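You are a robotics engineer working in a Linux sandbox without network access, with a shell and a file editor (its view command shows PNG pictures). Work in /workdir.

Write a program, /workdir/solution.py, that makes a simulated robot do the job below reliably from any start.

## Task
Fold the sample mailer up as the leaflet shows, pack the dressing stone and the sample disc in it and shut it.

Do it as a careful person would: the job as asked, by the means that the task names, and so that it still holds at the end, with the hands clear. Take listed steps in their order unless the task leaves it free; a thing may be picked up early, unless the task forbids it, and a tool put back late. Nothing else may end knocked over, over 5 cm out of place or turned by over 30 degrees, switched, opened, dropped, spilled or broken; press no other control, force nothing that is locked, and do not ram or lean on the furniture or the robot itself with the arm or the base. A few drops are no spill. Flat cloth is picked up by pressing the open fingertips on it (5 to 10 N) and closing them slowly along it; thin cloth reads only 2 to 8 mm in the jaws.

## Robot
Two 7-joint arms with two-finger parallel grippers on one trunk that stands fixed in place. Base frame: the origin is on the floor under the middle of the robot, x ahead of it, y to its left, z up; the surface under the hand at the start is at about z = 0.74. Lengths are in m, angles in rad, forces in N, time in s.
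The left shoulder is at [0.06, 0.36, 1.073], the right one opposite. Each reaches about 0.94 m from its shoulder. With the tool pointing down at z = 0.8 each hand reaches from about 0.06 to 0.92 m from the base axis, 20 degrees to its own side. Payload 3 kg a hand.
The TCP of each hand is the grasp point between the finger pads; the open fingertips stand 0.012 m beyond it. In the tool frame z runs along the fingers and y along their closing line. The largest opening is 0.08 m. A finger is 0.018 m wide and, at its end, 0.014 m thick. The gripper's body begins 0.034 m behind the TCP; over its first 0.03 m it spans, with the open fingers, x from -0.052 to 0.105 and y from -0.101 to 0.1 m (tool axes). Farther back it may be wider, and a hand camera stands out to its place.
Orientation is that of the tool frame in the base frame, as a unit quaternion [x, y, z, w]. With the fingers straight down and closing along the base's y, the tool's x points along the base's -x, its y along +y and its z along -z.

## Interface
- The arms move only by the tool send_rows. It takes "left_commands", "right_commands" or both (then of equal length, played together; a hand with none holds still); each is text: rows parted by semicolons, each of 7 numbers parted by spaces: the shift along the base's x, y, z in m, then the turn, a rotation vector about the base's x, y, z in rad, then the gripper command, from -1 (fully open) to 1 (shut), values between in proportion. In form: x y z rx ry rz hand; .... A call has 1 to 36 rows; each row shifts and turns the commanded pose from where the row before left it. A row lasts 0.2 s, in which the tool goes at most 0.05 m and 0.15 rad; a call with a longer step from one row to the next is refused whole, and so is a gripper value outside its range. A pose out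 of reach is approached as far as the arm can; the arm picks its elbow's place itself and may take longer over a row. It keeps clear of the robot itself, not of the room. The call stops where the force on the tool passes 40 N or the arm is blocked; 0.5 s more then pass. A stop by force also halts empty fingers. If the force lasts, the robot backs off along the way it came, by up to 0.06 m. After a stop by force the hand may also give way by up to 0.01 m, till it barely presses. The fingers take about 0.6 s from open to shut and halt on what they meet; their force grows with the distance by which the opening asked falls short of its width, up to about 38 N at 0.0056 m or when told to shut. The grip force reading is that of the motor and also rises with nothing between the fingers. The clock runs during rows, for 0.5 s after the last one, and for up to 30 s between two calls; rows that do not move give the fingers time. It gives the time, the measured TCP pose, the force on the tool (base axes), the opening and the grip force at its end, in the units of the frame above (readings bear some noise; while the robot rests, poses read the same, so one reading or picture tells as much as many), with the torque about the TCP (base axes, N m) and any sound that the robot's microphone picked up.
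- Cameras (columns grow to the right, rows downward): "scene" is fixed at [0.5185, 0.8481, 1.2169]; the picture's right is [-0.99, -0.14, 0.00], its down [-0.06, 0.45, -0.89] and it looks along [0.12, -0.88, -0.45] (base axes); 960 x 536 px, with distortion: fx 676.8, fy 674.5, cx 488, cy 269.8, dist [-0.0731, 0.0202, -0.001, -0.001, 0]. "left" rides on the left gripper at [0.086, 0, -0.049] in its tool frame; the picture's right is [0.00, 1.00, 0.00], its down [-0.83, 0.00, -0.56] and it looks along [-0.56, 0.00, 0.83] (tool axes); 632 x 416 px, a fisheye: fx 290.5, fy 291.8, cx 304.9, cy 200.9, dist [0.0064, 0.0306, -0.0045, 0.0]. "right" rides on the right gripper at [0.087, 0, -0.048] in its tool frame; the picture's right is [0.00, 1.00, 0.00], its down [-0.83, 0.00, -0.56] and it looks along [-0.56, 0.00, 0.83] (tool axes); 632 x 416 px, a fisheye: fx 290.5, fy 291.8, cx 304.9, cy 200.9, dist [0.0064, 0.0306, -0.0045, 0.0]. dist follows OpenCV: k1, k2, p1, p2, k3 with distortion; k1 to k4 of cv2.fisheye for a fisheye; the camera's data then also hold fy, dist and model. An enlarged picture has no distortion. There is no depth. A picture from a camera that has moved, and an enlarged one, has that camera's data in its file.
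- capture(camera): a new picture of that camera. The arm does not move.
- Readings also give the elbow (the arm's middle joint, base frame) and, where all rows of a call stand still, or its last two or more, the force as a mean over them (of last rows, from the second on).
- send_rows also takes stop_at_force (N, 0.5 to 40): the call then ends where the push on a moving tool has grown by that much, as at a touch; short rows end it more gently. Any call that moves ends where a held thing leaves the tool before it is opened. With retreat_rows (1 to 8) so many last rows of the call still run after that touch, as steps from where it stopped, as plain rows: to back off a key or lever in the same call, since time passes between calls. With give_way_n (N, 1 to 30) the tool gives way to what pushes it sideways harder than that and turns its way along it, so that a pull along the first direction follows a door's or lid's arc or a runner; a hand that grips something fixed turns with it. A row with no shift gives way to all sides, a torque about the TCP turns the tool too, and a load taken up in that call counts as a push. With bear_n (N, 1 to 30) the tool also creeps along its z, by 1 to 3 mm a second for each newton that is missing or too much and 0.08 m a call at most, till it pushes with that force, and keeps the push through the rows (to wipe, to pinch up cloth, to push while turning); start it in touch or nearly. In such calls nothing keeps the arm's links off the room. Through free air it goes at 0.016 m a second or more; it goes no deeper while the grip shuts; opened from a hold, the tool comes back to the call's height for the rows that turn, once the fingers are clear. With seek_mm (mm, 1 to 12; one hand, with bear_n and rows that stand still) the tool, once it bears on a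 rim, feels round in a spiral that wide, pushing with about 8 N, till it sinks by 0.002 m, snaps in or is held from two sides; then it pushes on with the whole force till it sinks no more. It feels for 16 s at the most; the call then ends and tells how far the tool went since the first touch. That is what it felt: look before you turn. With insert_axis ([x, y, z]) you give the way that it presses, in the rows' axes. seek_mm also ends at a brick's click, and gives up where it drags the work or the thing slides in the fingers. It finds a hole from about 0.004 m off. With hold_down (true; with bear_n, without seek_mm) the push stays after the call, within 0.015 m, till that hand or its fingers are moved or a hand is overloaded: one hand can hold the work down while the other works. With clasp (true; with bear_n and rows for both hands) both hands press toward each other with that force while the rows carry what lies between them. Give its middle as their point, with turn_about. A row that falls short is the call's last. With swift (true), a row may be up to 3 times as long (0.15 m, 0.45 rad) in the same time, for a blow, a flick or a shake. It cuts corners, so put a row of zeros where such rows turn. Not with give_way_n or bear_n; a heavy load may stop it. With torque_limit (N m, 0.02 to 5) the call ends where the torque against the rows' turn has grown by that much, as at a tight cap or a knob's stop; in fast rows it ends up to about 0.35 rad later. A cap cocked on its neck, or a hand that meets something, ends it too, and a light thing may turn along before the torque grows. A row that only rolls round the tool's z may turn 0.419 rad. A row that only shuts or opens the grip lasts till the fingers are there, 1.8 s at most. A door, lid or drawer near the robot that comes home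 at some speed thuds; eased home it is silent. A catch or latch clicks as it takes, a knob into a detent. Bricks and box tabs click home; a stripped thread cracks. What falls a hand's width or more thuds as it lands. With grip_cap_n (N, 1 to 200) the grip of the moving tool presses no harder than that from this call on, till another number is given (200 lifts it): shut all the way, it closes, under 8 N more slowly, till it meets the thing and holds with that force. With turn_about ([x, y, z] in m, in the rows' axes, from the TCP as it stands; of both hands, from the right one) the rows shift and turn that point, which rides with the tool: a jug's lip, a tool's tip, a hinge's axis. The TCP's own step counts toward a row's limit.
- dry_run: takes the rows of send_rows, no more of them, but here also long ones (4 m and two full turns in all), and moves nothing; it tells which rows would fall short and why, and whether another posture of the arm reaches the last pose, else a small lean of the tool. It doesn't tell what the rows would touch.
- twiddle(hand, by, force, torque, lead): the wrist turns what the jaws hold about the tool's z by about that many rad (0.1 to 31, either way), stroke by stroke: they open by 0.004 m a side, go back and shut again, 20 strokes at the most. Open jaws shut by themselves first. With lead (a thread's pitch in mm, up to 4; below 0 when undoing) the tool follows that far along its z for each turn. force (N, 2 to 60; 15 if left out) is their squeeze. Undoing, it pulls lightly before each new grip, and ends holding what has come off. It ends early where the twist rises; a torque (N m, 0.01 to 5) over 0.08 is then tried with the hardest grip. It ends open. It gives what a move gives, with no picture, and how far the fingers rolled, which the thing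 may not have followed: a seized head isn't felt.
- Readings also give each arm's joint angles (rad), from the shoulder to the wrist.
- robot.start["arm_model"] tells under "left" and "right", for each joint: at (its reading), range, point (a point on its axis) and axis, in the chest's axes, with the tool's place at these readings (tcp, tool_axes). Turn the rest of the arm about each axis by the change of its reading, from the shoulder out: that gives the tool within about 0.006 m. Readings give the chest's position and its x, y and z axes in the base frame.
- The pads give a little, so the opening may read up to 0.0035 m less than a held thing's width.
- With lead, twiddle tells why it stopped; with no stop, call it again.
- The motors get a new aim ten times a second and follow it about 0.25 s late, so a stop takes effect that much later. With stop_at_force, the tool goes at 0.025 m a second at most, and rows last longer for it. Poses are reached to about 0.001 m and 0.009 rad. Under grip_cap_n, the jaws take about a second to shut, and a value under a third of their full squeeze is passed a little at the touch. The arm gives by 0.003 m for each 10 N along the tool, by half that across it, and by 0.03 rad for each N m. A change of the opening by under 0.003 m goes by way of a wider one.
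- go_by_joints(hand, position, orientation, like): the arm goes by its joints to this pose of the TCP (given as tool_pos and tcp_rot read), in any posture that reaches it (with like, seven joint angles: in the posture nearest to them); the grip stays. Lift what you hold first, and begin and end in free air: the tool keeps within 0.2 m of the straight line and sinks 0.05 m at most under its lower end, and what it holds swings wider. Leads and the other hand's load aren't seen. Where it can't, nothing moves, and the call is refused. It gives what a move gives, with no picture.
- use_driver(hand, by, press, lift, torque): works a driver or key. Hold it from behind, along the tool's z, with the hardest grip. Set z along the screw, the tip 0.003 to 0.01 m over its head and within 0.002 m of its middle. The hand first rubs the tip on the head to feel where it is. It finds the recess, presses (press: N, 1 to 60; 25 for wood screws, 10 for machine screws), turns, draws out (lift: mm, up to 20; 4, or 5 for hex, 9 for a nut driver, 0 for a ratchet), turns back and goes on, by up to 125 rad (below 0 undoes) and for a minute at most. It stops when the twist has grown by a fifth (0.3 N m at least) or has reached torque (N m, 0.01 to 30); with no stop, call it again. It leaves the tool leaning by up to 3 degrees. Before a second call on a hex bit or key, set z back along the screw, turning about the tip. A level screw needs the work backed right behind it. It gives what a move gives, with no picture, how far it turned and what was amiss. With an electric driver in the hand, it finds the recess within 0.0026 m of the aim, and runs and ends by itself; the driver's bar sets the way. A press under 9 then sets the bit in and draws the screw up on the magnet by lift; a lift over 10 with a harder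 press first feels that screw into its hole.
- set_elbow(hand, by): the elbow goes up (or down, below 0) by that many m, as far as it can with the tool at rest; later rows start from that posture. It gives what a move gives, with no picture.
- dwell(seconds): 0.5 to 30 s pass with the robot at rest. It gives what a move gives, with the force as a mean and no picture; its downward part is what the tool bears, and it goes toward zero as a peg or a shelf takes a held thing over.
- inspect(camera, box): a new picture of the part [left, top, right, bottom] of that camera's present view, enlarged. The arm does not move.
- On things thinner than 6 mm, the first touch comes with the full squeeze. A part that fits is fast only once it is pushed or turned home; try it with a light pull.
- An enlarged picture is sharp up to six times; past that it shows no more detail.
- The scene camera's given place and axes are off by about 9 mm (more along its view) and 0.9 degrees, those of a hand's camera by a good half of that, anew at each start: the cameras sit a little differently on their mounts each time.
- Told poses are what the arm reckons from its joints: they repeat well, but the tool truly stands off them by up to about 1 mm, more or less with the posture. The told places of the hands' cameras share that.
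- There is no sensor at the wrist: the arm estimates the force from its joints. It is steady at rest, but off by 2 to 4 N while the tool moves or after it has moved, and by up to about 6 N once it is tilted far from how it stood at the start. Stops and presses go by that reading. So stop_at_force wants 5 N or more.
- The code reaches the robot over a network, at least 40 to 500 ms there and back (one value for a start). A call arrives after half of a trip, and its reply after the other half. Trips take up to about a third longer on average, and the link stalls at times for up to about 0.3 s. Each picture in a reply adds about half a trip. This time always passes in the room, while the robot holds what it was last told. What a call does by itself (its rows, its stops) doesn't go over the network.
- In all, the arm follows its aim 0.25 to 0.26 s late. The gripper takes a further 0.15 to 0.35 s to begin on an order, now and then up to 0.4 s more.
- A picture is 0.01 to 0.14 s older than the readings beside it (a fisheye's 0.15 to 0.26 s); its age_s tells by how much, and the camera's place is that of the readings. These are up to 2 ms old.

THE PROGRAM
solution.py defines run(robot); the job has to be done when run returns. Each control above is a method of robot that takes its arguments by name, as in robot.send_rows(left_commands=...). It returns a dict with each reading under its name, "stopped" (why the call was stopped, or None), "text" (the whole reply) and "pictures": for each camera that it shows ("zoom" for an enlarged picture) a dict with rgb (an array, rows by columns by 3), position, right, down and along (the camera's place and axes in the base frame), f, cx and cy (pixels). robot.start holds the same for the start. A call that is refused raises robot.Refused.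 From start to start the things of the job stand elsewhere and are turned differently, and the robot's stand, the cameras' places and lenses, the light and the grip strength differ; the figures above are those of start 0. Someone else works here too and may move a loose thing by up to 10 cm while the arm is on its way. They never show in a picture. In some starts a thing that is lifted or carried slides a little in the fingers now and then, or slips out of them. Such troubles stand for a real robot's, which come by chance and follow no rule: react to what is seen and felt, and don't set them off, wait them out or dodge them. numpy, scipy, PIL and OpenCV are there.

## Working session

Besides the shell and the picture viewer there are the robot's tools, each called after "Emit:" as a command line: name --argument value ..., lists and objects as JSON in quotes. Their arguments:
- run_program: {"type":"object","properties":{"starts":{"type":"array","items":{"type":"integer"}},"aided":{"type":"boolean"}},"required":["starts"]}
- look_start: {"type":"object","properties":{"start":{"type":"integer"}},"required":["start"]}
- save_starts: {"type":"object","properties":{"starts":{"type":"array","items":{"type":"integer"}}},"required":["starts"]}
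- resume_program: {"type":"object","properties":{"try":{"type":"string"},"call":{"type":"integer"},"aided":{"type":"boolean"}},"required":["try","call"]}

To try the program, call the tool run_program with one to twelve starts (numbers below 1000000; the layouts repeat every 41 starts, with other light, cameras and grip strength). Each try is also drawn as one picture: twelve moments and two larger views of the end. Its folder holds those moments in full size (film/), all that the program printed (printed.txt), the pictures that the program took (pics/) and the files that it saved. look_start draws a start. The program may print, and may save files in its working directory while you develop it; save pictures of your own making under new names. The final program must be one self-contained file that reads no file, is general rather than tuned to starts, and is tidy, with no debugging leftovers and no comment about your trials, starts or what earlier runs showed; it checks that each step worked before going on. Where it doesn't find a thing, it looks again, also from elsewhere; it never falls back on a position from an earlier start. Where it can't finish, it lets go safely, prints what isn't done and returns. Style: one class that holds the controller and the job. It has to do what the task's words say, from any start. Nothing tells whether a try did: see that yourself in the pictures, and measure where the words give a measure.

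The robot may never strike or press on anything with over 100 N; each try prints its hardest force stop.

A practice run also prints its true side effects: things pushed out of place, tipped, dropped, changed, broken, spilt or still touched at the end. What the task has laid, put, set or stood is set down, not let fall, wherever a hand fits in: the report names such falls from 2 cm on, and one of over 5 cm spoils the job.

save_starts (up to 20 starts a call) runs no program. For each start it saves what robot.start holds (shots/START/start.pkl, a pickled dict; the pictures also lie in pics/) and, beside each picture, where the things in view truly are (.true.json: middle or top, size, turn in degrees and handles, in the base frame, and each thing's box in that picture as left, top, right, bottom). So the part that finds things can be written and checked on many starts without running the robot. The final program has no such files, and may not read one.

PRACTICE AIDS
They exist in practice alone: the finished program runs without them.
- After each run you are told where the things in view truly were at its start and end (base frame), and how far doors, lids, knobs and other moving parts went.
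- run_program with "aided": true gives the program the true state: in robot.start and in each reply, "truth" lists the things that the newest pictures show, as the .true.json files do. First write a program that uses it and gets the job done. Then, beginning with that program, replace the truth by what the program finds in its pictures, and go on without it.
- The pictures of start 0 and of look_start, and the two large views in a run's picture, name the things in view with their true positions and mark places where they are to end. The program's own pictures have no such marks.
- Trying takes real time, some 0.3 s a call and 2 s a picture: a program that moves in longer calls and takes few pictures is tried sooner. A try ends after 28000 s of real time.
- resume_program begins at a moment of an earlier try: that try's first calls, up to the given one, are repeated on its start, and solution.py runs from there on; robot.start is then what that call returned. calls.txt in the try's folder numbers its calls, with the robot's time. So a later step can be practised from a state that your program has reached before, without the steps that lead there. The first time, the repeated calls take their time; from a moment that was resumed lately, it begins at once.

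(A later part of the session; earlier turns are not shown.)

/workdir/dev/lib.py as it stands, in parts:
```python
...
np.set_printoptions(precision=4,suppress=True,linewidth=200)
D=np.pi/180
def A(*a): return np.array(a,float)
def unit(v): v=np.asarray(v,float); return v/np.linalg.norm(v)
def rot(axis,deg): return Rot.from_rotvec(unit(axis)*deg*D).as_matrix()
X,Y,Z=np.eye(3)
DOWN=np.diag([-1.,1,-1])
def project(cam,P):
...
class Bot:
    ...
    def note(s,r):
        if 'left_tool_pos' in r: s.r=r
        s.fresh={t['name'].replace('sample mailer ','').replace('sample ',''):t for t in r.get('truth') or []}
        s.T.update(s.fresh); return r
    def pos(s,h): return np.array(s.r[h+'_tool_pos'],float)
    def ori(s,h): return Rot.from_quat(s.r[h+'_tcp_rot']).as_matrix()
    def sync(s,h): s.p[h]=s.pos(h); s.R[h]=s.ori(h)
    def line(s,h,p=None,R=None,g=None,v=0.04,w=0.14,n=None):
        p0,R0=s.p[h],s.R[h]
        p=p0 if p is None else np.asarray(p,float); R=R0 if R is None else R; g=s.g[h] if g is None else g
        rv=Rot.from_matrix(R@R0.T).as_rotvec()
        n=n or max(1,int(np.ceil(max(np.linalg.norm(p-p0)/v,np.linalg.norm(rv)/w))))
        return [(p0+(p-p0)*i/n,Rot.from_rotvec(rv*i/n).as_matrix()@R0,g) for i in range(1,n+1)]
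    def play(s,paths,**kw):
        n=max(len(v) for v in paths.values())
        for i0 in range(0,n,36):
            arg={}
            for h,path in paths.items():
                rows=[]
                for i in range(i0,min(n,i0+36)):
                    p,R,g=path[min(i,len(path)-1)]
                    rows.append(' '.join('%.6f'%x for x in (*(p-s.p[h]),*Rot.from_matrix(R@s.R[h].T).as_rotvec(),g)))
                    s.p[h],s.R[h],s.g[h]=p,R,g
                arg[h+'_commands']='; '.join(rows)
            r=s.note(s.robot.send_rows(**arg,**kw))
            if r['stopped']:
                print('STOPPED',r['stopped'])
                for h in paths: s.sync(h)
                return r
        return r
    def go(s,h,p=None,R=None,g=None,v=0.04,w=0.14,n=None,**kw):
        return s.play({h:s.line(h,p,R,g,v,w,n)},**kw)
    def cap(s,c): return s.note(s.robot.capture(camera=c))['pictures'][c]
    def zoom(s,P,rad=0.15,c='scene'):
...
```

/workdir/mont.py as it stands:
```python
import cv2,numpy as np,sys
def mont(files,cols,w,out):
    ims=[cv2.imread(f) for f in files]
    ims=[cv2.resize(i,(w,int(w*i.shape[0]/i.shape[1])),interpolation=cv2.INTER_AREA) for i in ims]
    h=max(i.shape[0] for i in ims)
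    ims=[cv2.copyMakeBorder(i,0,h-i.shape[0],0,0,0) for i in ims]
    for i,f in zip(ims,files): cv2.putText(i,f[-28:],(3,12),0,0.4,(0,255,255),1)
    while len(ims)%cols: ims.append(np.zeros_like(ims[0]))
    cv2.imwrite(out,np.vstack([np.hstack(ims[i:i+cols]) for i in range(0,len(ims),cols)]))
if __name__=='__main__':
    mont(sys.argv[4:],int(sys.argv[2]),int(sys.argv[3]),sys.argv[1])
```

View /workdir/m.jpg

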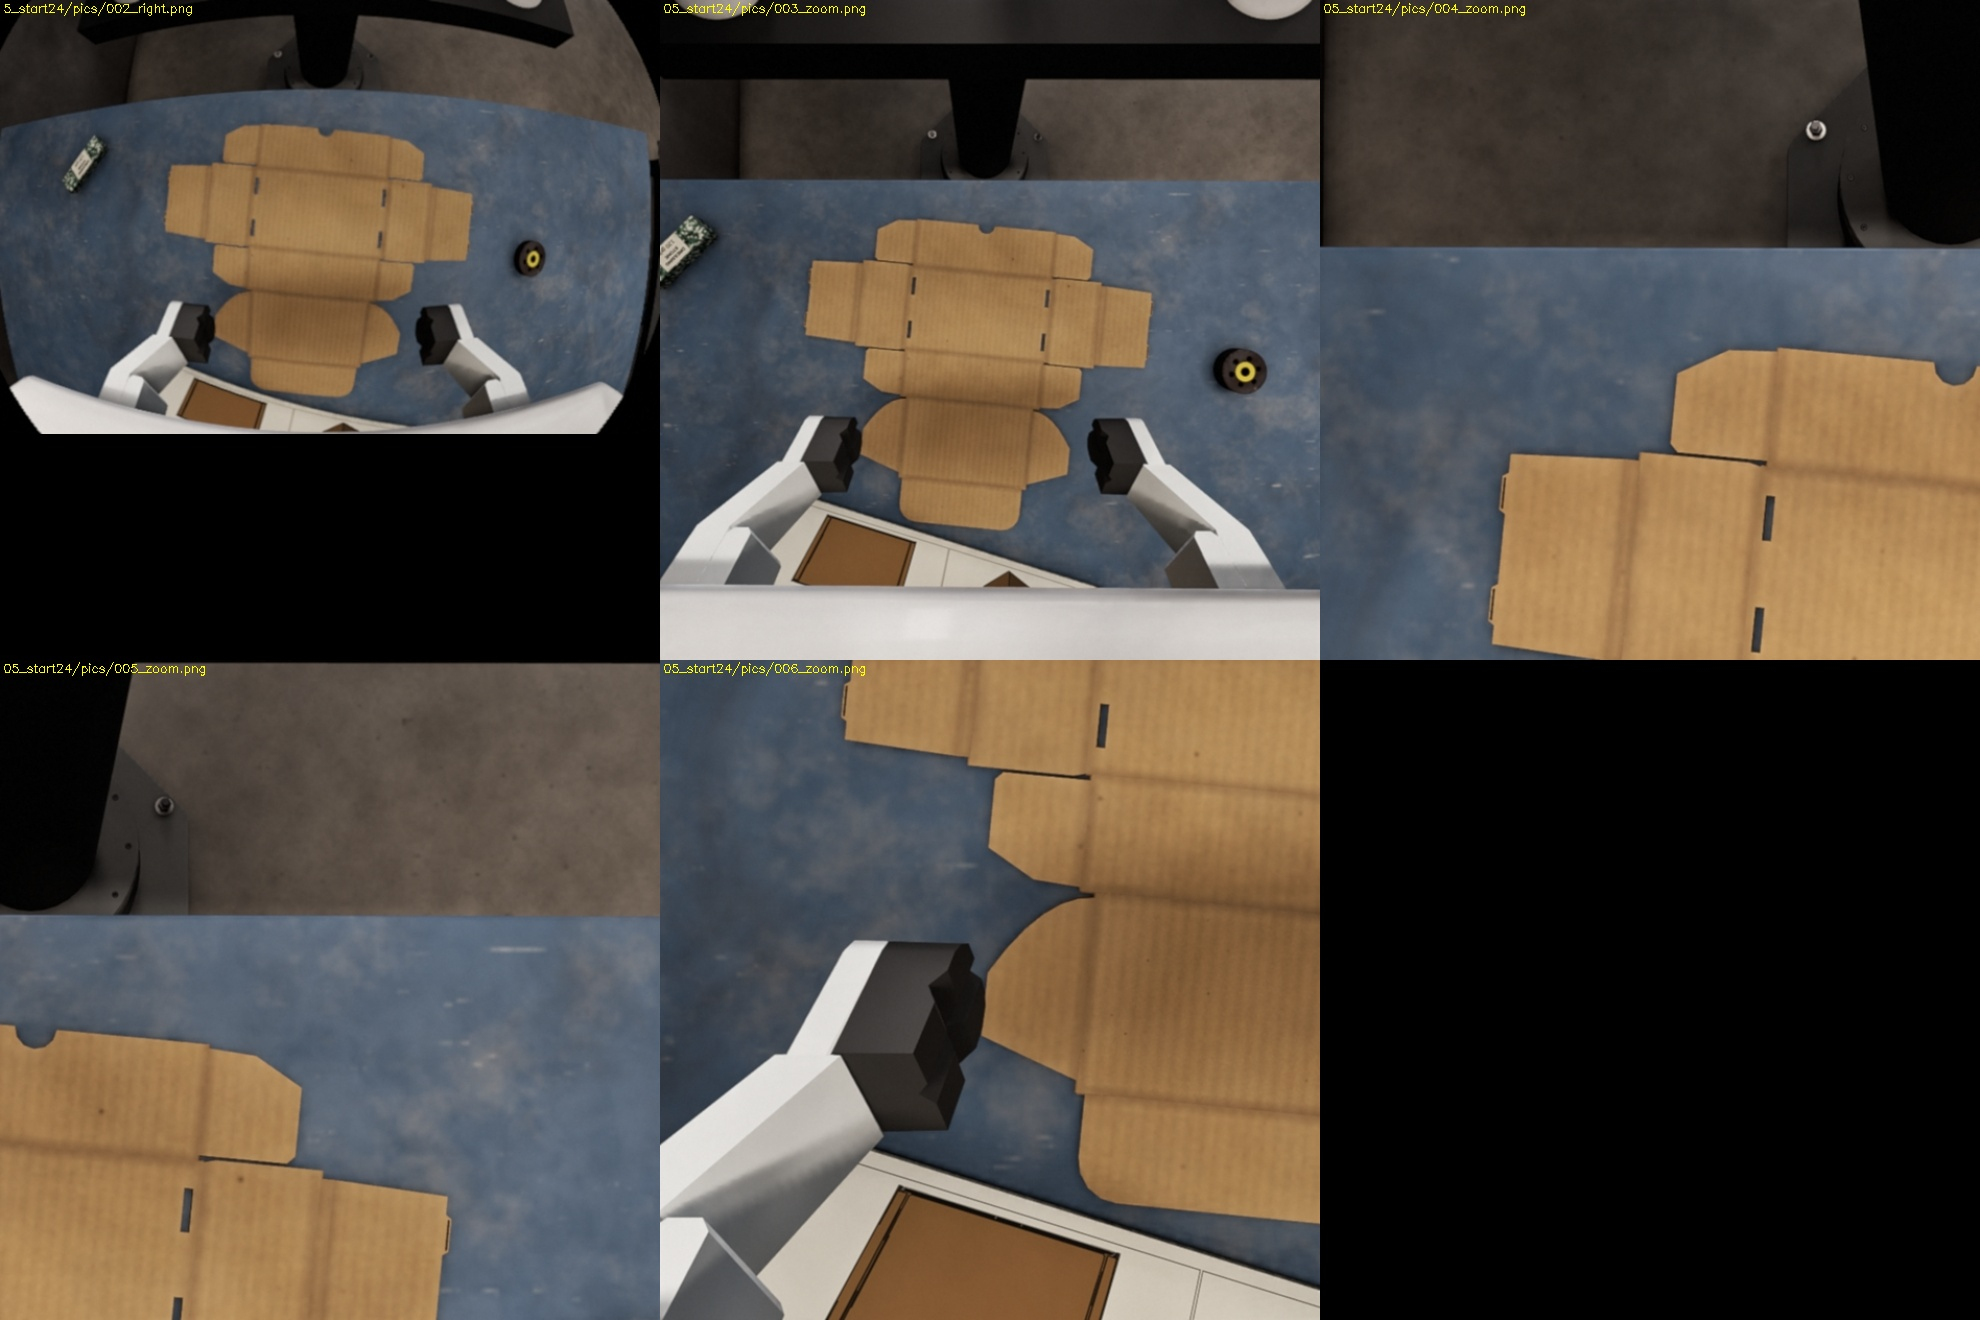

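```bash
cd /workdir; cat > dev/rect.py <<'E'
import sys; sys.path.insert(0,'dev')
from lib import *
def load(f):
    c=json.load(open(f+'.json')); c['rgb']=cv2.imread(f+'.png'); return c
if __name__=='__main__':
    d='runs/005_start24/'
    k=4000
    u,v=np.meshgrid(np.arange(-0.02,0.24,1/k),np.arange(-0.13,0.29,1/k))
    R=rot(Z,-95.25); P=A(0.516,-0.016,0.743)+u[...,None]*R[:,0]+v[...,None]*R[:,1]
    out=None
    for n in('003','004','006'):
        c=load(d+'pics/'+n+'_zoom'); m=project(c,P).astype('f4'); im=cv2.remap(c['rgb'],m,None,cv2.INTER_CUBIC)
        out=im if out is None else np.where(cv2.erode(im.sum(2).astype('f4'),np.ones((9,9)))[...,None]>0,im,out)
    for x in range(0,241,20):
        cv2.line(out,((x+20)*4,0),((x+20)*4,15),(0,255,0)); cv2.putText(out,str(x),((x+20)*4,25),0,0.4,(0,255,0))
    for y in range(-120,290,20):
        cv2.putText(out,str(y),(0,(y+130)*4),0,0.4,(0,255,0))
        for x in range(0,241,20): cv2.circle(out,((x+20)*4,(y+130)*4),1,(0,255,0),-1)
    cv2.imwrite('m.jpg',out)
    ims=[]
    for n,pf,ax,rng,k in(('013','pose1',1,(-.06,.06,-.05,.02),6000),('015','pose1',1,(-.06,.06,-.05,.02),6000),('019','pose2',0,(-.06,.06,-.05,.02),6000),('018','pose2',0,(-.24,.24,-.26,.02),1500)):
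        c=load(d+'pics/'+n+'_zoom'); p,R=pickle.load(open(d+pf+'.pkl','rb'))
        u,v=np.meshgrid(rng[0]+np.arange(720)/k,rng[2]+np.arange(420)/k)
        P=p+u[...,None]*R[:,ax]+v[...,None]*R[:,2]
        ims.append(cv2.remap(c['rgb'],project(c,P).astype('f4'),None,cv2.INTER_CUBIC))
    im=np.vstack([np.hstack(ims[:2]),np.hstack(ims[2:])])
    cv2.imwrite('m2.jpg',(255*(im/255.)**0.6).astype('u1'))
E
python3 dev/rect.py
```

```text
(no output)
```

View /workdir/m.jpg

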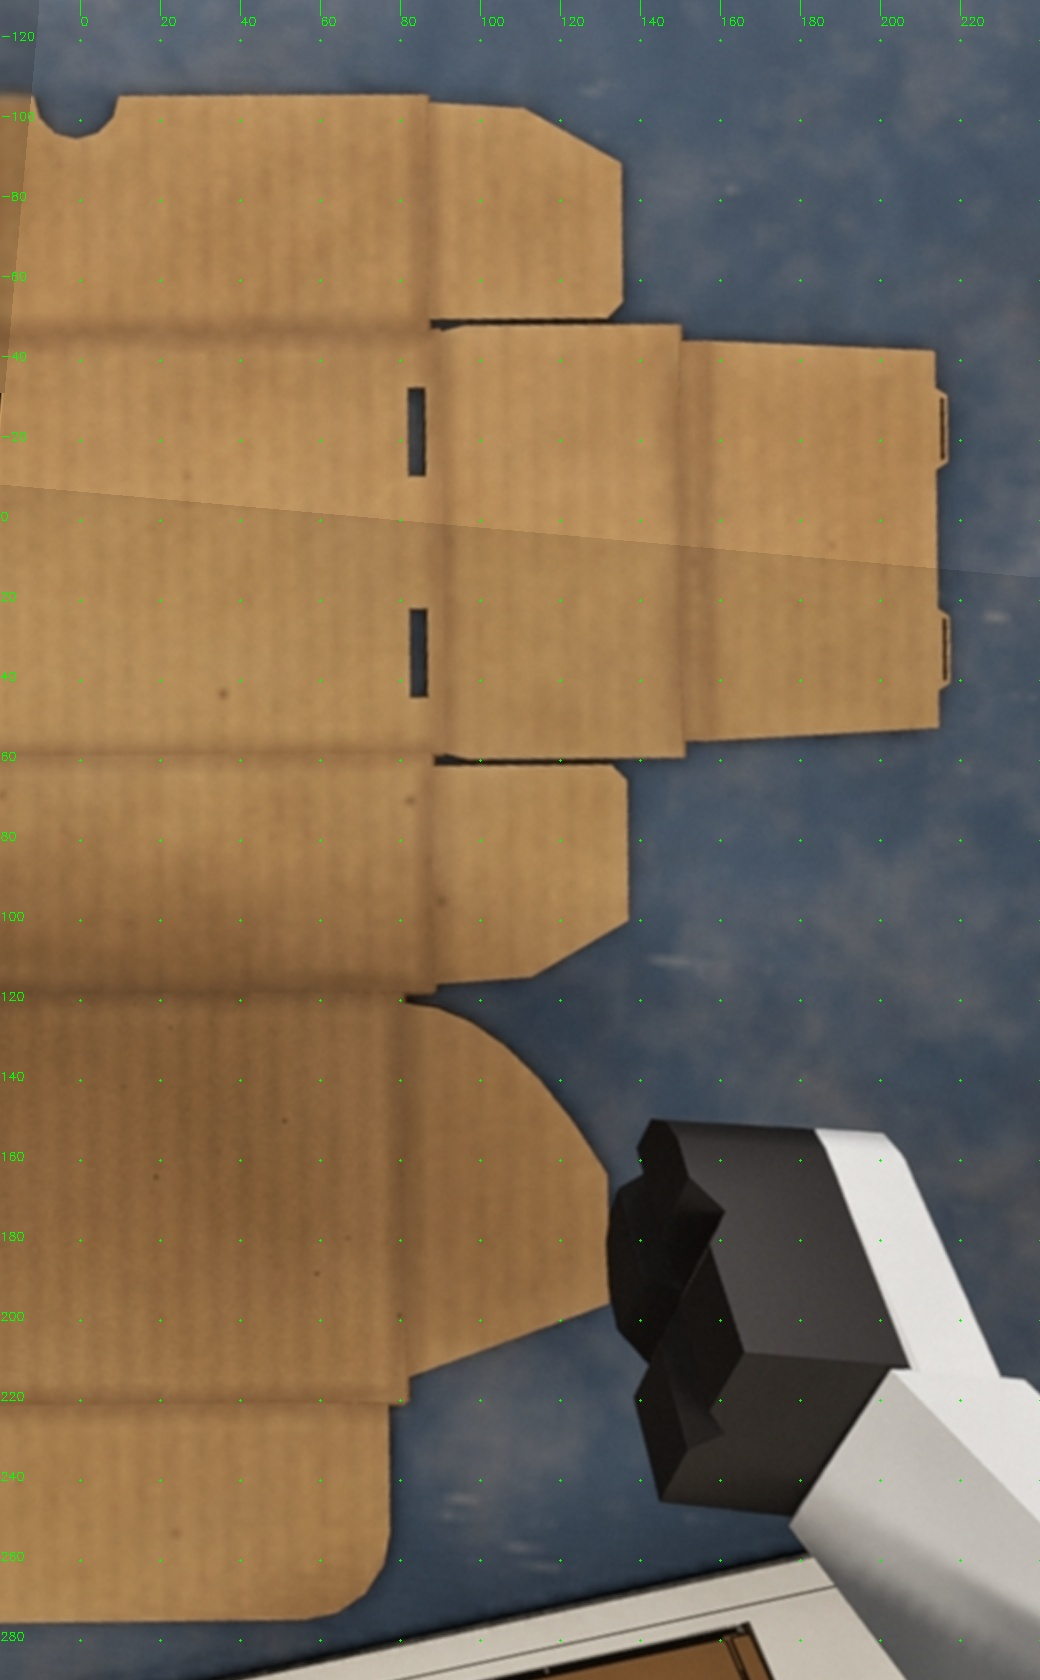

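View /workdir/m2.jpg

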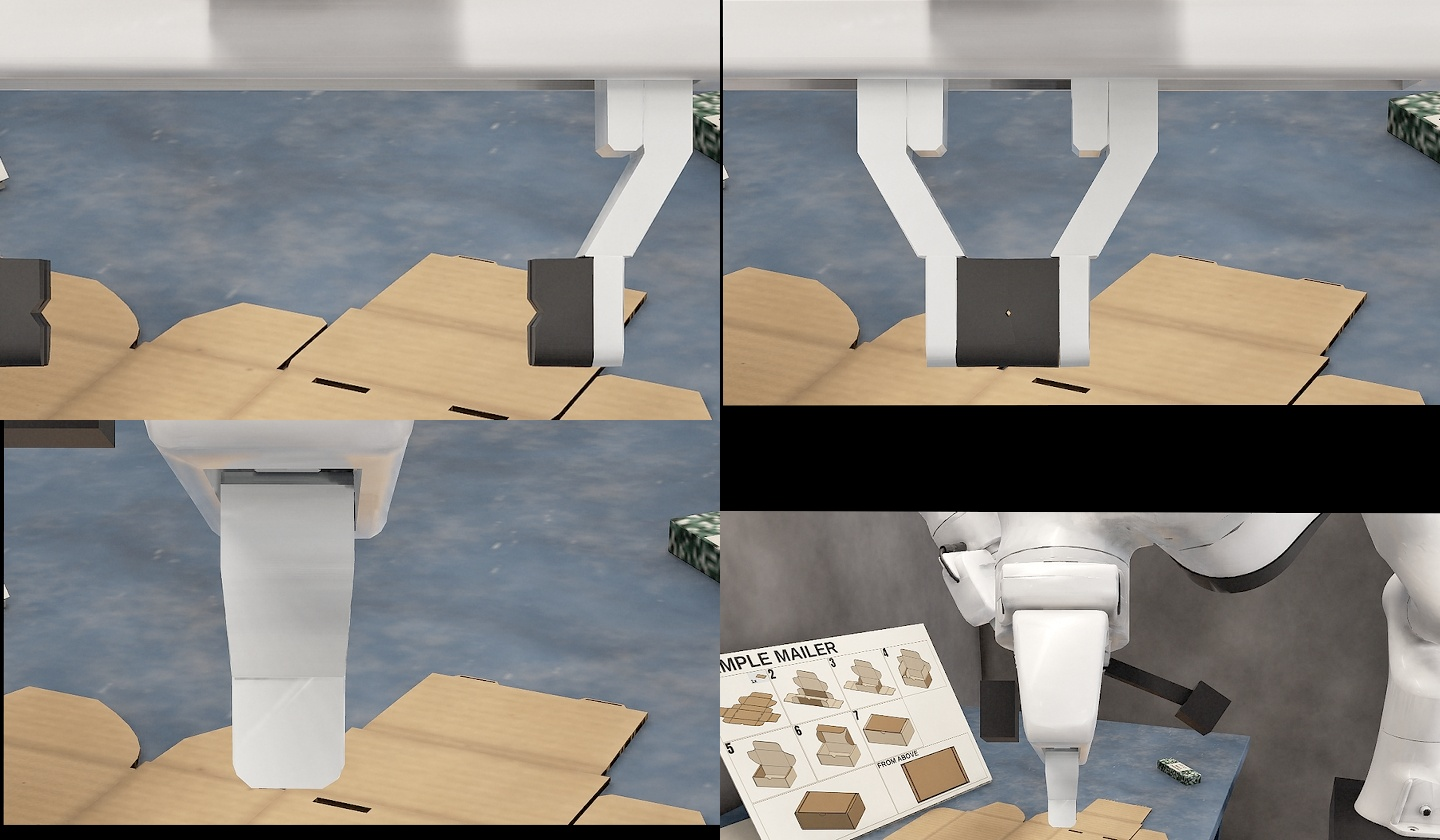

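```bash
cd /workdir; cat >> dev/lib.py <<'E'
    def frame(s):
        m=s.T['mailer']; c=A(*m['centre'][:2],0.74); a=m['yaw']
        s.O=c; s.M=rot(Z,a)
    def W(s,u,v,z): return s.O+s.M@A(u,v,z)/1000
    def L(s,p): return s.M.T@(np.asarray(p)-s.O)*1000
    def show(s,tag,hs=('left','right')):
        ab=lambda n:''.join(w[0] for w in n.split()) if n!='lid' else n
        o=f"{tag} t={s.r['t']} "+' '.join(f"{ab(n)}={t['now']:.0f}" for n,t in sorted(s.fresh.items()) if abs(t.get('now',0))>0.5)
        m=s.fresh.get('mailer')
        if m: o+=f" M={np.round(s.L(m['centre']),0)} {m['yaw']} {m['tilt']}"
        for h in hs: o+=f" |{h[0]} err={np.round(s.M.T@(s.pos(h)-s.p[h])*1000,1)} F={np.round(s.M.T@s.r[h+'_ft_force'],1)}"
        snd=[l for l in s.r['text'].split('\n') if 'sound' in l or 'hear' in l or 'click' in l]
        print(o,*snd)
def hand(camdeg,lean=0,leandeg=0):
    "tool axes in mailer frame: camera side toward camdeg, top leaning toward leandeg"
    return rot(rot(Z,leandeg)@Y,lean)@rot(Z,camdeg-180)@DOWN
E
cat > dev/e2.py <<'E'
def run(robot):
    b=Bot(robot); b.frame(); M=b.M
    def pose(P,R,pt,g=1): return (b.W(*(A(*P)-R@A(*pt))),M@R,g)
    RL=hand(90,10,180); RR=hand(0,15,0)
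    ptL=(0,0,12)
    sg=np.sign(RR[1,1]); ptR=(7,sg*13.5,12)
    b.play({'left':b.line('left',*pose((-110,10,50),RL,ptL)),'right':b.line('right',*pose((60,-122,50),RR,ptR))}); b.show('above')
    for z in (10,4,2,0,-2):
        b.play({'left':b.line('left',*pose((-110,10,z+3),RL,ptL),v=0.01),'right':b.line('right',*pose((60,-122,z),RR,ptR),v=0.01)}); b.show('z%d'%z)
    b.cap('scene')
    b.go('right',*pose((60,-122,0.7),RR,ptR)); b.show('up')
    for v in (-116,-114,-112.5):
        b.go('right',*pose((60,v,0.7),RR,ptR),v=0.003); b.show('v%g'%v)
    def arc(a,r=58.5): return pose((60,-54-r*np.cos(a*D)-1.5*np.sin(a*D),0.7+r*np.sin(a*D)),RR,ptR)
    for a in (5,10,20,30,45):
        b.go('right',*arc(a),v=0.003); b.show('a%g'%a)
    b.zoom(b.W(0,-50,30),0.2)
    b.go('right',*arc(45,80),v=0.005); b.show('rel')
    b.note(robot.dwell(seconds=5)); b.show('dw')
    b.zoom(b.W(0,-50,30),0.2)
    print(b.r['text'])
E
cat dev/lib.py dev/e2.py > solution.py
```

```text
(no output)
```

Emit:
run_program --starts '[24]' --aided true

```text
start 24: the program ran to its end; ended at 33 s after 20 calls; force stops 0; side effects: none; picture: runs/006_start24/film.png
truly, at the start (base frame, m): sample mailer middle [0.516, -0.016, 0.741], turned -95.0 degrees; dressing stone middle [0.44, -0.402, 0.748], turned -46.0 degrees; sample mailer inside top [0.52, -0.016, 0.743], turned -95.0 degrees; sample disc middle [0.586, 0.316, 0.748], turned -138.0 degrees; sample mailer right inner wall middle [0.498, -0.206, 0.741], turned to 0.0 degrees (shut 90.0, open 0.0); sample mailer right wall top middle [0.501, -0.173, 0.741], turned to 0.0 degrees (shut 90.0, open 0.0); sample mailer right outer wall middle [0.504, -0.14, 0.741], turned to -0.0 degrees (shut 90.0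, open 0.0); sample mailer right back ear middle [0.588, -0.137, 0.741], turned to 0.0 degrees (shut 90.0, open 0.0); sample mailer right front ear middle [0.422, -0.122, 0.741], turned to -0.0 degrees (shut 90.0, open 0.0); sample mailer left inner wall middle [0.533, 0.174, 0.741], turned to 0.0 degrees (shut 90.0, open 0.0); sample mailer right lid wing middle [0.673, -0.135, 0.741], turned to 0.0 degrees (shut 90.0, open 0.0); sample mailer left wall top middle [0.53, 0.141, 0.741], turned to 0.0 degrees (shut 90.0, open 0.0); sample mailer left outer wall middle [0.527, 0.107, 0.741], turned to -0.0 degrees (shut 90.0, open 0.0); sample mailer back wall middle [0.6, -0.024, 0.741], turned to -0.0 degrees (shut 90.0, open 0.0); sample mailer left back ear middle [0.609, 0.089, 0.741], turned to 0.0 degrees (shut 90.0, open 0.0); sample mailer front wall middle [0.432, -0.008, 0.741], turned to 0.0 degrees (shut 90.0, open 0.0)
truly, at the end (base frame, m): sample mailer middle [0.518, -0.016, 0.742], turned -95.0 degrees; sample mailer inside top [0.522, -0.016, 0.743], turned -95.0 degrees; sample disc middle [0.586, 0.316, 0.748], turned -138.0 degrees; sample mailer left outer wall middle [0.529, 0.108, 0.742], turned to -0.0 degrees (shut 90.0, open 0.0); sample mailer left wall top middle [0.532, 0.141, 0.742], turned to -0.0 degrees (shut 90.0, open 0.0); sample mailer left inner wall middle [0.535, 0.174, 0.742], turned to -0.0 degrees (shut 90.0, open 0.0); sample mailer left back ear middle [0.611, 0.09, 0.742], turned to 0.0 degrees (shut 90.0, open 0.0); sample mailer front wall middle [0.435, -0.009, 0.742], turned to -0.0 degrees (shut 90.0, open 0.0); sample mailer right front ear middle [0.426, -0.122, 0.742], turned to 0.0 degrees (shut 90.0, open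 0.0); sample mailer left front ear middle [0.446, 0.105, 0.742], turned to 0.0 degrees (shut 90.0, open 0.0); sample mailer right outer wall middle [0.508, -0.14, 0.742], turned to 0.0 degrees (shut 90.0, open 0.0); sample mailer back wall middle [0.603, -0.023, 0.742], turned to 0.0 degrees (shut 90.0, open 0.0); sample mailer left lid wing middle [0.695, 0.073, 0.742], turned to -0.0 degrees (shut 90.0, open 0.0); sample mailer right wall top middle [0.505, -0.173, 0.742], turned to -0.0 degrees (shut 90.0, open 0.0); sample mailer right inner wall middle [0.502, -0.206, 0.742], turned to -0.0 degrees (shut 90.0, open 0.0); sample mailer lid middle [0.685, -0.031, 0.742], turned to 0.0 degrees (shut 90.0, open 0.0)
truly, parts that move: sample mailer right inner wall turns from 90 (shut) to 0 (open) degrees: 0 at the start, 0 to 0 on the way, -0 at the end; sample mailer right wall top turns from 90 (shut) to 0 (open) degrees: 0 at the start, 0 to 0 on the way, -0 at the end; sample mailer right outer wall turns from 90 (shut) to 0 (open) degrees: -0 at the start, -0 to -0 on the way, 0 at the end; sample mailer right back ear turns from 90 (shut) to 0 (open) degrees: 0 at the start, 0 to 0 on the way, 0 at the end; sample mailer right front ear turns from 90 (shut) to 0 (open) degrees: -0 at the start, -0 to -0 on the way, 0 at the end; sample mailer left inner wall turns from 90 (shut) to 0 (open) degrees: 0 at the start, 0 to 0 on the way, -0 at the end; sample mailer right lid wing turns from 90 (shut) to 0 (open) degrees: 0 at the start, 0 to 0 on the way, 0 at the end; sample mailer left wall top turns from 90 (shut) to 0 (open) degrees: 0 at the start, 0 to 0 on the way, -0 at the end
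 0 |l err=[-27.3   3.1  45.7] F=[ 2.9 -1.  -0.2] |r err=[-0.3  0.3  0.6] F=[-1.2  1.9  0.9]
z0 t=10.0  M=[0. 0. 1.] -95.0 0 |l err=[-27.1   3.   45.7] F=[ 2.7  0.  -1.4] |r err=[-0.4  0.3  0.7] F=[-1.   1.1  0.8]
z-2 t=11.0  M=[0. 0. 1.] -95.0 0 |l err=[-27.    2.7  45.3] F=[ 3.9 -1.  -2. ] |r err=[-0.4  0.3  2.7] F=[-0.6 -0.1  7. ]
up t=12.6  M=[0. 0. 1.] -95.0 0 |l err=[-27.    2.8  45.3] F=[ 3.4 -1.  -2.7] |r err=[-0.3  0.3 -0. ] F=[-0.8  1.   0.9]
v-116 t=13.9  M=[0. 0. 1.] -95.0 0 |l err=[-27.    2.8  45.4] F=[ 3.4  0.4 -2.5] |r err=[-0.3 -0.   0.4] F=[-1.4  1.3  0.8]
v-114 t=15.0  M=[-0.  1.  2.] -95.0 0 |l err=[-27.    2.8  45.3] F=[ 3.7  0.6 -2.2] |r err=[-0.2  0.3  0.3] F=[-1.4  0.6  0.6]
v-112.5 t=16.0  M=[-0.  2.  2.] -95.0 0 |l err=[-27.    2.8  45.3] F=[ 3.1  0.3 -2.1] |r err=[-0.3  0.3  0.3] F=[-1.2  0.7  0.4]
a5 t=17.3  M=[-0.  2.  2.] -95.0 0 |l err=[-27.    2.8  45.4] F=[ 2.9 -0.2 -2.2] |r err=[-0.6 -0.   1. ] F=[-1.7  0.1 -1.4]
a10 t=18.5  M=[-0.  2.  2.] -95.0 0 |l err=[-27.    2.9  45.3] F=[ 2.8 -0.9 -2.2] |r err=[-0.9  0.6 -0.2] F=[-0.9 -0.2 -1.4]
a20 t=20.2  M=[-0.  2.  2.] -95.0 0 |l err=[-27.    2.8  45.3] F=[ 2.6  0.5 -1.5] |r err=[-0.3  0.7  0.1] F=[-1.3 -0.3 -0.5]
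a30 t=21.8  M=[-0.  2.  2.] -95.0 0 |l err=[-27.    2.8  45.4] F=[ 2.7 -0.6 -2.5] |r err=[0.1 0.5 0.4] F=[-1.8  0.1 -0.3]
a45 t=23.9  M=[-0.  2.  2.] -95.0 0 |l err=[-26.9   2.9  45.3] F=[ 2.9 -0.4 -2.5] |r err=[-0.5  0.2  0.1] F=[-1.9 -0.1 -0.4]
rel t=26.3  M=[-0.  2.  2.] -95.0 0 |l err=[-27.    2.8  45.4] F=[ 3.2 -1.8 -2.8] |r err=[-0.   0.3  0. ] F=[-0.9  0.5 -0.2]
dw t=32.2  M=[-0.  2.  2.] -95.0 0 |l err=[-26.9   2.8  45.3] F=[ 2.1 -2.3 -0.8] |r err=[-0.   0.3  0. ] F=[-1.5  0.8 -0.3]
t: 32.2
left_tool_pos: [0.5409, 0.1213, 0.7981]
left_tcp_rot: [0.945, -0.317, -0.004, 0.082]
left_ft_force: [-2.5, -1.9, -0.8]
left_mean force: [-2.15, -2.19, -1.1]
left_ft_torque: [0.37, -0.16, 0.06]
left_width: 0.0
left_grasp_force: 29.2
left_joint angles: [1.651, 1.236, -1.288, 2.138, 1.545, 1.279, 2.042]
left_elbow: [0.1139, 0.0489, 1.1553]
right_tool_pos: [0.3867, -0.0612, 0.8107]
right_tcp_rot: [-0.669, 0.731, 0.089, 0.095]
right_ft_force: [0.9, 1.4, -0.3]
right_mean force: [0.92, 1.14, -0.45]
right_ft_torque: [-0.2, 0.2, 0.03]
right_width: 0.0
right_grasp_force: 28.0
right_joint angles: [0.216, 0.295, 0.545, 2.649, 0.548, 0.056, -1.299]
right_elbow: [0.207, -0.2841, 1.355]
chest position: [0.0001, 0.0002, 1.0729]
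chest axes: [[1.0, 0.0, 0.0], [0.0, 1.0, 0.0], [0.0, 0.0, 1.0]]
```

```bash
cd /workdir; d=$(ls -d runs/* | tail -1); cat $d/printed.txt; python3 mont.py m.jpg 2 800 $(ls $d/pics/*.png | tail -3)
```

```text
above t=5.0  M=[0. 0. 1.] -95.0 0 |l err=[-26.6   3.5  45.8] F=[ 2.3 -2.8 -1.6] |r err=[-0.2  0.1  0.6] F=[-0.7  0.5  1.7]
z10 t=6.8  M=[0. 0. 1.] -95.0 0 |l err=[-26.9   2.7  45.9] F=[ 3.2 -1.2 -1.9] |r err=[-0.4  0.3  0.2] F=[-2.5  0.9  1.9]
z4 t=7.9  M=[0. 0. 1.] -95.0 0 |l err=[-27.2   3.   45.9] F=[ 2.5 -1.1 -0.3] |r err=[-0.3  0.1  0.2] F=[-1.6  2.1  1.8]
z2 t=8.9  M=[0. 0. 1.] -95.0 0 |l err=[-27.3   3.1  45.7] F=[ 2.9 -1.  -0.2] |r err=[-0.3  0.3  0.6] F=[-1.2  1.9  0.9]
z0 t=10.0  M=[0. 0. 1.] -95.0 0 |l err=[-27.1   3.   45.7] F=[ 2.7  0.  -1.4] |r err=[-0.4  0.3  0.7] F=[-1.   1.1  0.8]
z-2 t=11.0  M=[0. 0. 1.] -95.0 0 |l err=[-27.    2.7  45.3] F=[ 3.9 -1.  -2. ] |r err=[-0.4  0.3  2.7] F=[-0.6 -0.1  7. ]
up t=12.6  M=[0. 0. 1.] -95.0 0 |l err=[-27.    2.8  45.3] F=[ 3.4 -1.  -2.7] |r err=[-0.3  0.3 -0. ] F=[-0.8  1.   0.9]
v-116 t=13.9  M=[0. 0. 1.] -95.0 0 |l err=[-27.    2.8  45.4] F=[ 3.4  0.4 -2.5] |r err=[-0.3 -0.   0.4] F=[-1.4  1.3  0.8]
v-114 t=15.0  M=[-0.  1.  2.] -95.0 0 |l err=[-27.    2.8  45.3] F=[ 3.7  0.6 -2.2] |r err=[-0.2  0.3  0.3] F=[-1.4  0.6  0.6]
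v-112.5 t=16.0  M=[-0.  2.  2.] -95.0 0 |l err=[-27.    2.8  45.3] F=[ 3.1  0.3 -2.1] |r err=[-0.3  0.3  0.3] F=[-1.2  0.7  0.4]
a5 t=17.3  M=[-0.  2.  2.] -95.0 0 |l err=[-27.    2.8  45.4] F=[ 2.9 -0.2 -2.2] |r err=[-0.6 -0.   1. ] F=[-1.7  0.1 -1.4]
a10 t=18.5  M=[-0.  2.  2.] -95.0 0 |l err=[-27.    2.9  45.3] F=[ 2.8 -0.9 -2.2] |r err=[-0.9  0.6 -0.2] F=[-0.9 -0.2 -1.4]
a20 t=20.2  M=[-0.  2.  2.] -95.0 0 |l err=[-27.    2.8  45.3] F=[ 2.6  0.5 -1.5] |r err=[-0.3  0.7  0.1] F=[-1.3 -0.3 -0.5]
a30 t=21.8  M=[-0.  2.  2.] -95.0 0 |l err=[-27.    2.8  45.4] F=[ 2.7 -0.6 -2.5] |r err=[0.1 0.5 0.4] F=[-1.8  0.1 -0.3]
a45 t=23.9  M=[-0.  2.  2.] -95.0 0 |l err=[-26.9   2.9  45.3] F=[ 2.9 -0.4 -2.5] |r err=[-0.5  0.2  0.1] F=[-1.9 -0.1 -0.4]
rel t=26.3  M=[-0.  2.  2.] -95.0 0 |l err=[-27.    2.8  45.4] F=[ 3.2 -1.8 -2.8] |r err=[-0.   0.3  0. ] F=[-0.9  0.5 -0.2]
dw t=32.2  M=[-0.  2.  2.] -95.0 0 |l err=[-26.9   2.8  45.3] F=[ 2.1 -2.3 -0.8] |r err=[-0.   0.3  0. ] F=[-1.5  0.8 -0.3]
t: 32.2
left_tool_pos: [0.5409, 0.1213, 0.7981]
left_tcp_rot: [0.945, -0.317, -0.004, 0.082]
left_ft_force: [-2.5, -1.9, -0.8]
left_mean force: [-2.15, -2.19, -1.1]
left_ft_torque: [0.37, -0.16, 0.06]
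left_width: 0.0
left_grasp_force: 29.2
left_joint angles: [1.651, 1.236, -1.288, 2.138, 1.545, 1.279, 2.042]
left_elbow: [0.1139, 0.0489, 1.1553]
right_tool_pos: [0.3867, -0.0612, 0.8107]
right_tcp_rot: [-0.669, 0.731, 0.089, 0.095]
right_ft_force: [0.9, 1.4, -0.3]
right_mean force: [0.92, 1.14, -0.45]
right_ft_torque: [-0.2, 0.2, 0.03]
right_width: 0.0
right_grasp_force: 28.0
right_joint angles: [0.216, 0.295, 0.545, 2.649, 0.548, 0.056, -1.299]
right_elbow: [0.207, -0.2841, 1.355]
chest position: [0.0001, 0.0002, 1.0729]
chest axes: [[1.0, 0.0, 0.0], [0.0, 1.0, 0.0], [0.0, 0.0, 1.0]]
```

View /workdir/m.jpg

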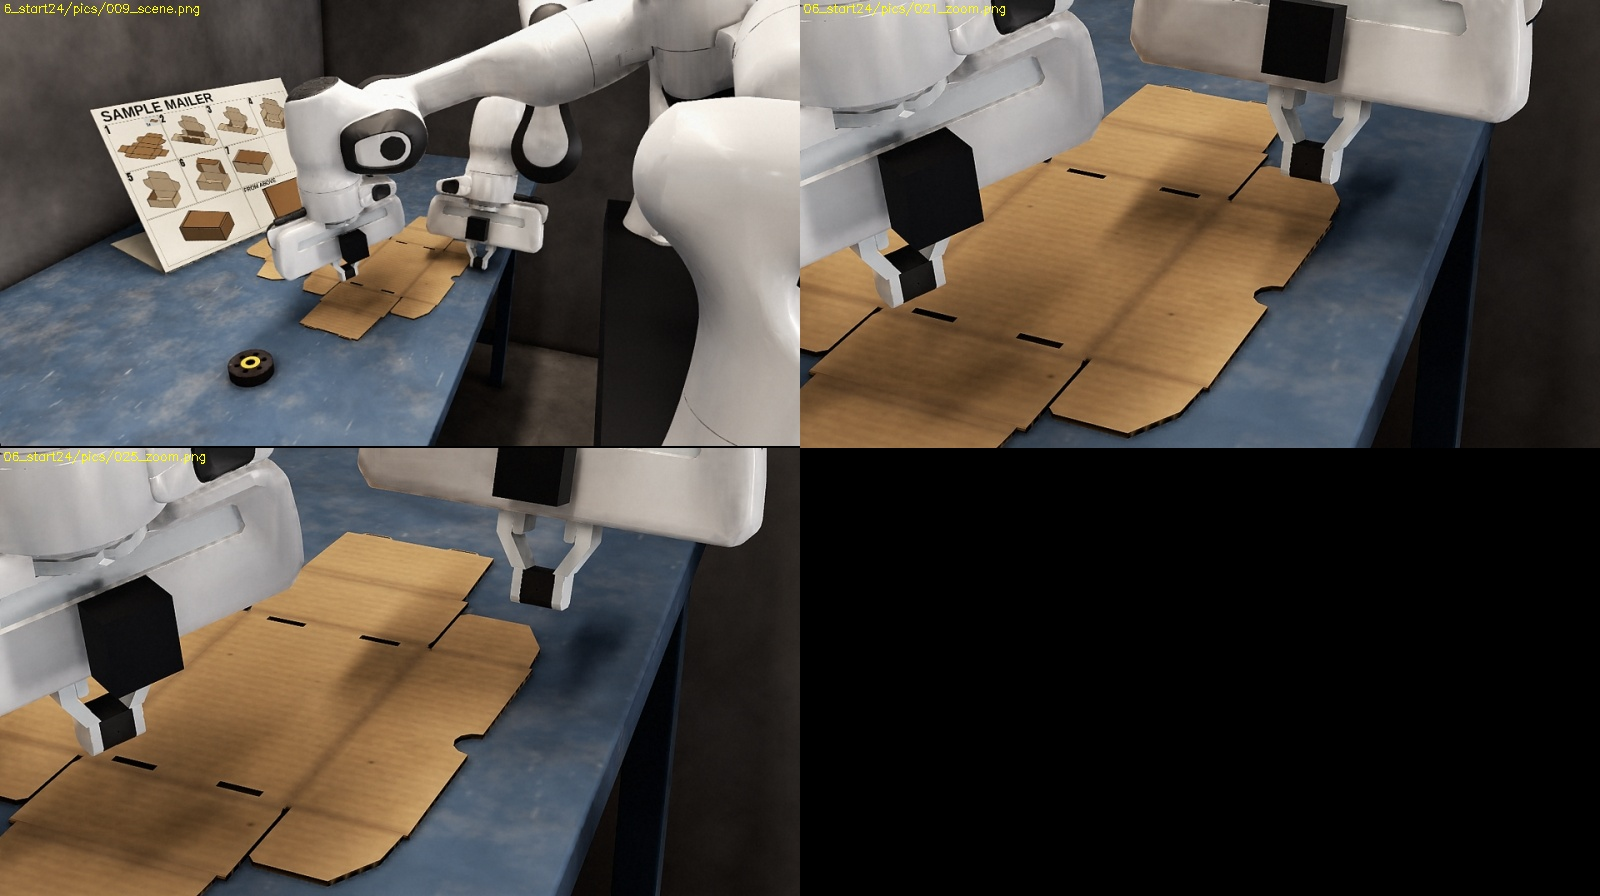

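```bash
cd /workdir; python3 - <<'E'
s=open('dev/lib.py').read()
s=s.replace("D=np.pi/180\n","""D=np.pi/180
import builtins
def log(*a):
    with open('log.txt','a') as f: builtins.print(*a,file=f)
""").replace("print('STOPPED'","log('STOPPED'").replace("print(o,*snd)","log(o,*snd)")
s=s.replace("""                return r
        return r
""","""                return r
            for h in paths:
                if np.linalg.norm(s.pos(h)-s.p[h])>0.012 or Rot.from_matrix(s.ori(h)@s.R[h].T).magnitude()>0.08:
                    log('SHORT',h,s.pos(h)-s.p[h],r[h+'_joint angles']); s.sync(h)
            ex=[l for l in r['text'].split('\\n') if not l.startswith(('left_','right_','chest','t:','left joints','right joints'))]
            if ex: log('TEXT',ex)
        return r
""").replace("snd=[l for","snd=[] and [l for")
open('dev/lib.py','w').write(s)
s=open('dev/e2.py').read()
s=s.replace("hand(90,10,180)","hand(180,10,180)").replace("-110,10","-70,35").replace("for z in (10,4,2,0,-2)","for z in (4,-4)").replace("    b.cap('scene')\n","").replace("    print(b.r['text'])\n","")
open('dev/e2.py','w').write(s)
E
cat > last.sh <<'E'
#!/bin/bash
# usage: last.sh npics cols width
cd /workdir; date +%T; d=$(ls -d runs/* | tail -1); echo $d; cat $d/log.txt 2>/dev/null; tail -5 $d/printed.txt
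[ -n "$1" ] && python3 mont.py m.jpg ${2:-2} ${3:-700} $(ls $d/pics/*.png | tail -$1)
E
chmod +x last.sh; cat dev/lib.py dev/e2.py > solution.py
```

```text
(no output)
```

Emit:
run_program --starts '[24]' --aided true

```text
start 24: the program ran to its end; ended at 29 s after 16 calls; force stops 3, the hardest at 40 N; side effects: sample box is still touched; picture: runs/007_start24/film.png
truly, at the start (base frame, m): sample mailer middle [0.516, -0.016, 0.741], turned -95.0 degrees; dressing stone middle [0.44, -0.402, 0.748], turned -46.0 degrees; sample mailer inside top [0.52, -0.016, 0.743], turned -95.0 degrees; sample disc middle [0.586, 0.316, 0.748], turned -138.0 degrees; sample mailer right inner wall middle [0.498, -0.206, 0.741], turned to 0.0 degrees (shut 90.0, open 0.0); sample mailer right wall top middle [0.501, -0.173, 0.741], turned to 0.0 degrees (shut 90.0, open 0.0); sample mailer right outer wall middle [0.504, -0.14, 0.741], turned to -0.0 degrees (shut 90.0, open 0.0); sample mailer right back ear middle [0.588, -0.137, 0.741], turned to 0.0 degrees (shut 90.0, open 0.0); sample mailer right front ear middle [0.422, -0.122, 0.741], turned to -0.0 degrees (shut 90.0, open 0.0); sample mailer left inner wall middle [0.533, 0.174, 0.741], turned to 0.0 degrees (shut 90.0, open 0.0); sample mailer right lid wing middle [0.673, -0.135, 0.741], turned to 0.0 degrees (shut 90.0, open 0.0); sample mailer left wall top middle [0.53, 0.141, 0.741], turned to 0.0 degrees (shut 90.0, open 0.0); sample mailer left outer wall middle [0.527, 0.107, 0.741], turned to -0.0 degrees (shut 90.0, open 0.0); sample mailer back wall middle [0.6, -0.024, 0.741], turned to -0.0 degrees (shut 90.0, open 0.0); sample mailer left back ear middle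 [0.609, 0.089, 0.741], turned to 0.0 degrees (shut 90.0, open 0.0); sample mailer front wall middle [0.432, -0.008, 0.741], turned to 0.0 degrees (shut 90.0, open 0.0)
truly, at the end (base frame, m): sample mailer middle [0.521, -0.016, 0.741], turned -95.0 degrees; sample mailer inside top [0.524, -0.016, 0.743], turned -95.0 degrees; sample disc middle [0.586, 0.316, 0.748], turned -138.0 degrees; sample mailer left outer wall middle [0.531, 0.107, 0.742], turned to 0.1 degrees (shut 90.0, open 0.0); sample mailer left back ear middle [0.613, 0.09, 0.742], turned to 0.0 degrees (shut 90.0, open 0.0); sample mailer back wall middle [0.605, -0.023, 0.742], turned to 0.0 degrees (shut 90.0, open 0.0); sample mailer left wall top middle [0.534, 0.141, 0.742], turned to -0.0 degrees (shut 90.0, open 0.0); sample mailer front wall middle [0.437, -0.009, 0.742], turned to 0.0 degrees (shut 90.0, open 0.0); sample mailer right front ear middle [0.428, -0.122, 0.742], turned to 0.0 degrees (shut 90.0, open 0.0); sample mailer left front ear middle [0.447, 0.104, 0.742], turned to 0.0 degrees (shut 90.0, open 0.0); sample mailer left inner wall middle [0.537, 0.174, 0.742], turned to -0.0 degrees (shut 90.0, open 0.0); sample mailer left lid wing middle [0.697, 0.074, 0.742], turned to 0.0 degrees (shut 90.0, open 0.0); sample mailer lid middle [0.687, -0.03, 0.742], turned to -0.0 degrees (shut 90.0, open 0.0); sample mailer right outer wall middle [0.51, -0.14, 0.742], turned to 0.0 degrees (shut 90.0, open 0.0); sample mailer right wall top middle [0.507, -0.173, 0.742], turned to -0.0 degrees (shut 90.0, open 0.0); sample mailer right back ear middle [0.594, -0.136, 0.742], turned to -0.0 degrees (shut 90.0, open 0.0)
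truly, parts that move: sample mailer right inner wall turns from 90 (shut) to 0 (open) degrees: 0 at the start, 0 to 0 on the way, 0 at the end; sample mailer right wall top turns from 90 (shut) to 0 (open) degrees: 0 at the start, 0 to 0 on the way, -0 at the end; sample mailer right outer wall turns from 90 (shut) to 0 (open) degrees: -0 at the start, -0 to -0 on the way, 0 at the end; sample mailer right back ear turns from 90 (shut) to 0 (open) degrees: 0 at the start, 0 to 0 on the way, -0 at the end; sample mailer right front ear turns from 90 (shut) to 0 (open) degrees: -0 at the start, -0 to 0.1 on the way, 0 at the end; sample mailer left inner wall turns from 90 (shut) to 0 (open) degrees: 0 at the start, 0 to 0 on the way, -0 at the end; sample mailer right lid wing turns from 90 (shut) to 0 (open) degrees: 0 at the start, 0 to 0 on the way, 0 at the end; sample mailer left wall top turns from 90 (shut) to 0 (open) degrees: 0 at the start, 0 to 0 on the way, -0 at the end
```

```bash
/workdir/last.sh 2
```

```text
14:25:10
runs/007_start24
above t=3.1  M=[0. 0. 1.] -95.0 0 |l err=[-0.6 -0.1 -0.5] F=[ 3.8 -1.8 -0.9] |r err=[-0.8  0.1  0.8] F=[0.1 0.9 0.9]
z4 t=5.1  M=[0. 0. 1.] -95.0 0 |l err=[-0.5 -0.2  0.4] F=[ 0.9 -2.9  0.1] |r err=[0.1 0.  0.3] F=[-1.2  0.8  1.6]
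STOPPED stopped in row 1 (right hand): the force on the tool passed its limit at 40 N (the readings are from after the stop); the commanded pose is now the measured one
z-4 t=6.3  M=[0. 0. 1.] -95.0 0 |l err=[0. 0. 0.] F=[ 2.6 -2.3 -1. ] |r err=[0. 0. 0.] F=[-2.6  1.9  2. ]
TEXT ['stops so far: 1, the hardest at 40 N']
up t=8.4  M=[-0.  1.  1.] -95.0 0 |l err=[-0.2  0.2 -0.1] F=[ 2.6 -0.7 -1.6] |r err=[0.5 0.8 0.1] F=[-0.5  0.1  5.9]
STOPPED stopped in row 2 (right hand): the force on the tool passed its limit at 40 N (the readings are from after the stop); the commanded pose is now the measured one
v-116 t=9.8  M=[-0.  4.  2.] -95.0 0 |l err=[-0.2  0.4 -0.1] F=[ 2.6 -0.8 -0.4] |r err=[0. 0. 0.] F=[-0.8  0.4  0.9]
STOPPED stopped in row 2 (right hand): the force on the tool passed its limit at 40 N (the readings are from after the stop); the commanded pose is now the measured one
v-114 t=11.3  M=[-0.  4.  1.] -95.0 0 |l err=[-0.2  0.2 -0.1] F=[ 3.5 -1.3 -1.8] |r err=[0. 0. 0.] F=[-1.8  1.1  1.1]
TEXT ['stops so far: 3, the hardest at 40 N']
v-112.5 t=12.4  M=[-0.  4.  1.] -95.0 0 |l err=[-0.2  0.3 -0.1] F=[ 2.9 -2.2 -2.3] |r err=[-0.3  0.5  0.1] F=[-0.4 -0.   4.2]
TEXT ['stops so far: 3, the hardest at 40 N']
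a5 t=13.7  M=[-0.  4.  1.] -95.0 0 |l err=[-0.3  0.3 -0.1] F=[ 2.7 -0.6 -3. ] |r err=[-0.2  0.  -1. ] F=[-1.2  0.8  0.4]
TEXT ['stops so far: 3, the hardest at 40 N']
a10 t=14.9  M=[-0.  4.  1.] -95.0 0 |l err=[-0.2  0.3 -0.1] F=[ 3.3 -0.  -2.5] |r err=[-0.2  0.5 -0.8] F=[-1.7  0.3  0.8]
TEXT ['stops so far: 3, the hardest at 40 N']
a20 t=16.6  M=[-0.  4.  2.] -95.0 0 |l err=[-0.2  0.3 -0.1] F=[ 2.6 -0.5 -2.5] |r err=[-0.2  0.4 -0.6] F=[-2.   0.8 -0.5]
TEXT ['stops so far: 3, the hardest at 40 N']
a30 t=18.2  M=[-0.  4.  1.] -95.0 0 |l err=[-0.2  0.3 -0.1] F=[ 3.  -0.6 -2.4] |r err=[ 0.2  0.1 -0.7] F=[-1.8 -0.4 -0.6]
TEXT ['stops so far: 3, the hardest at 40 N']
a45 t=20.3  M=[-0.  4.  1.] -95.0 0 |l err=[-0.2  0.3 -0.1] F=[ 3.2  0.4 -1.4] |r err=[-0.9 -0.1 -0.4] F=[-1.6 -0.2 -0.6]
TEXT ['stops so far: 3, the hardest at 40 N']
rel t=22.7  M=[-0.  5.  2.] -95.0 0 |l err=[-0.2  0.3  0. ] F=[ 2.4  0.6 -2.4] |r err=[-0.2  0.8 -0.8] F=[-2.3  1.  -0.4]
dw t=28.6  M=[-0.  5.  1.] -95.0 0 |l err=[-0.2  0.3 -0.1] F=[ 2.7  0.5 -1.6] |r err=[-0.3  0.7 -0.9] F=[-2.1  1.  -0.4]
```

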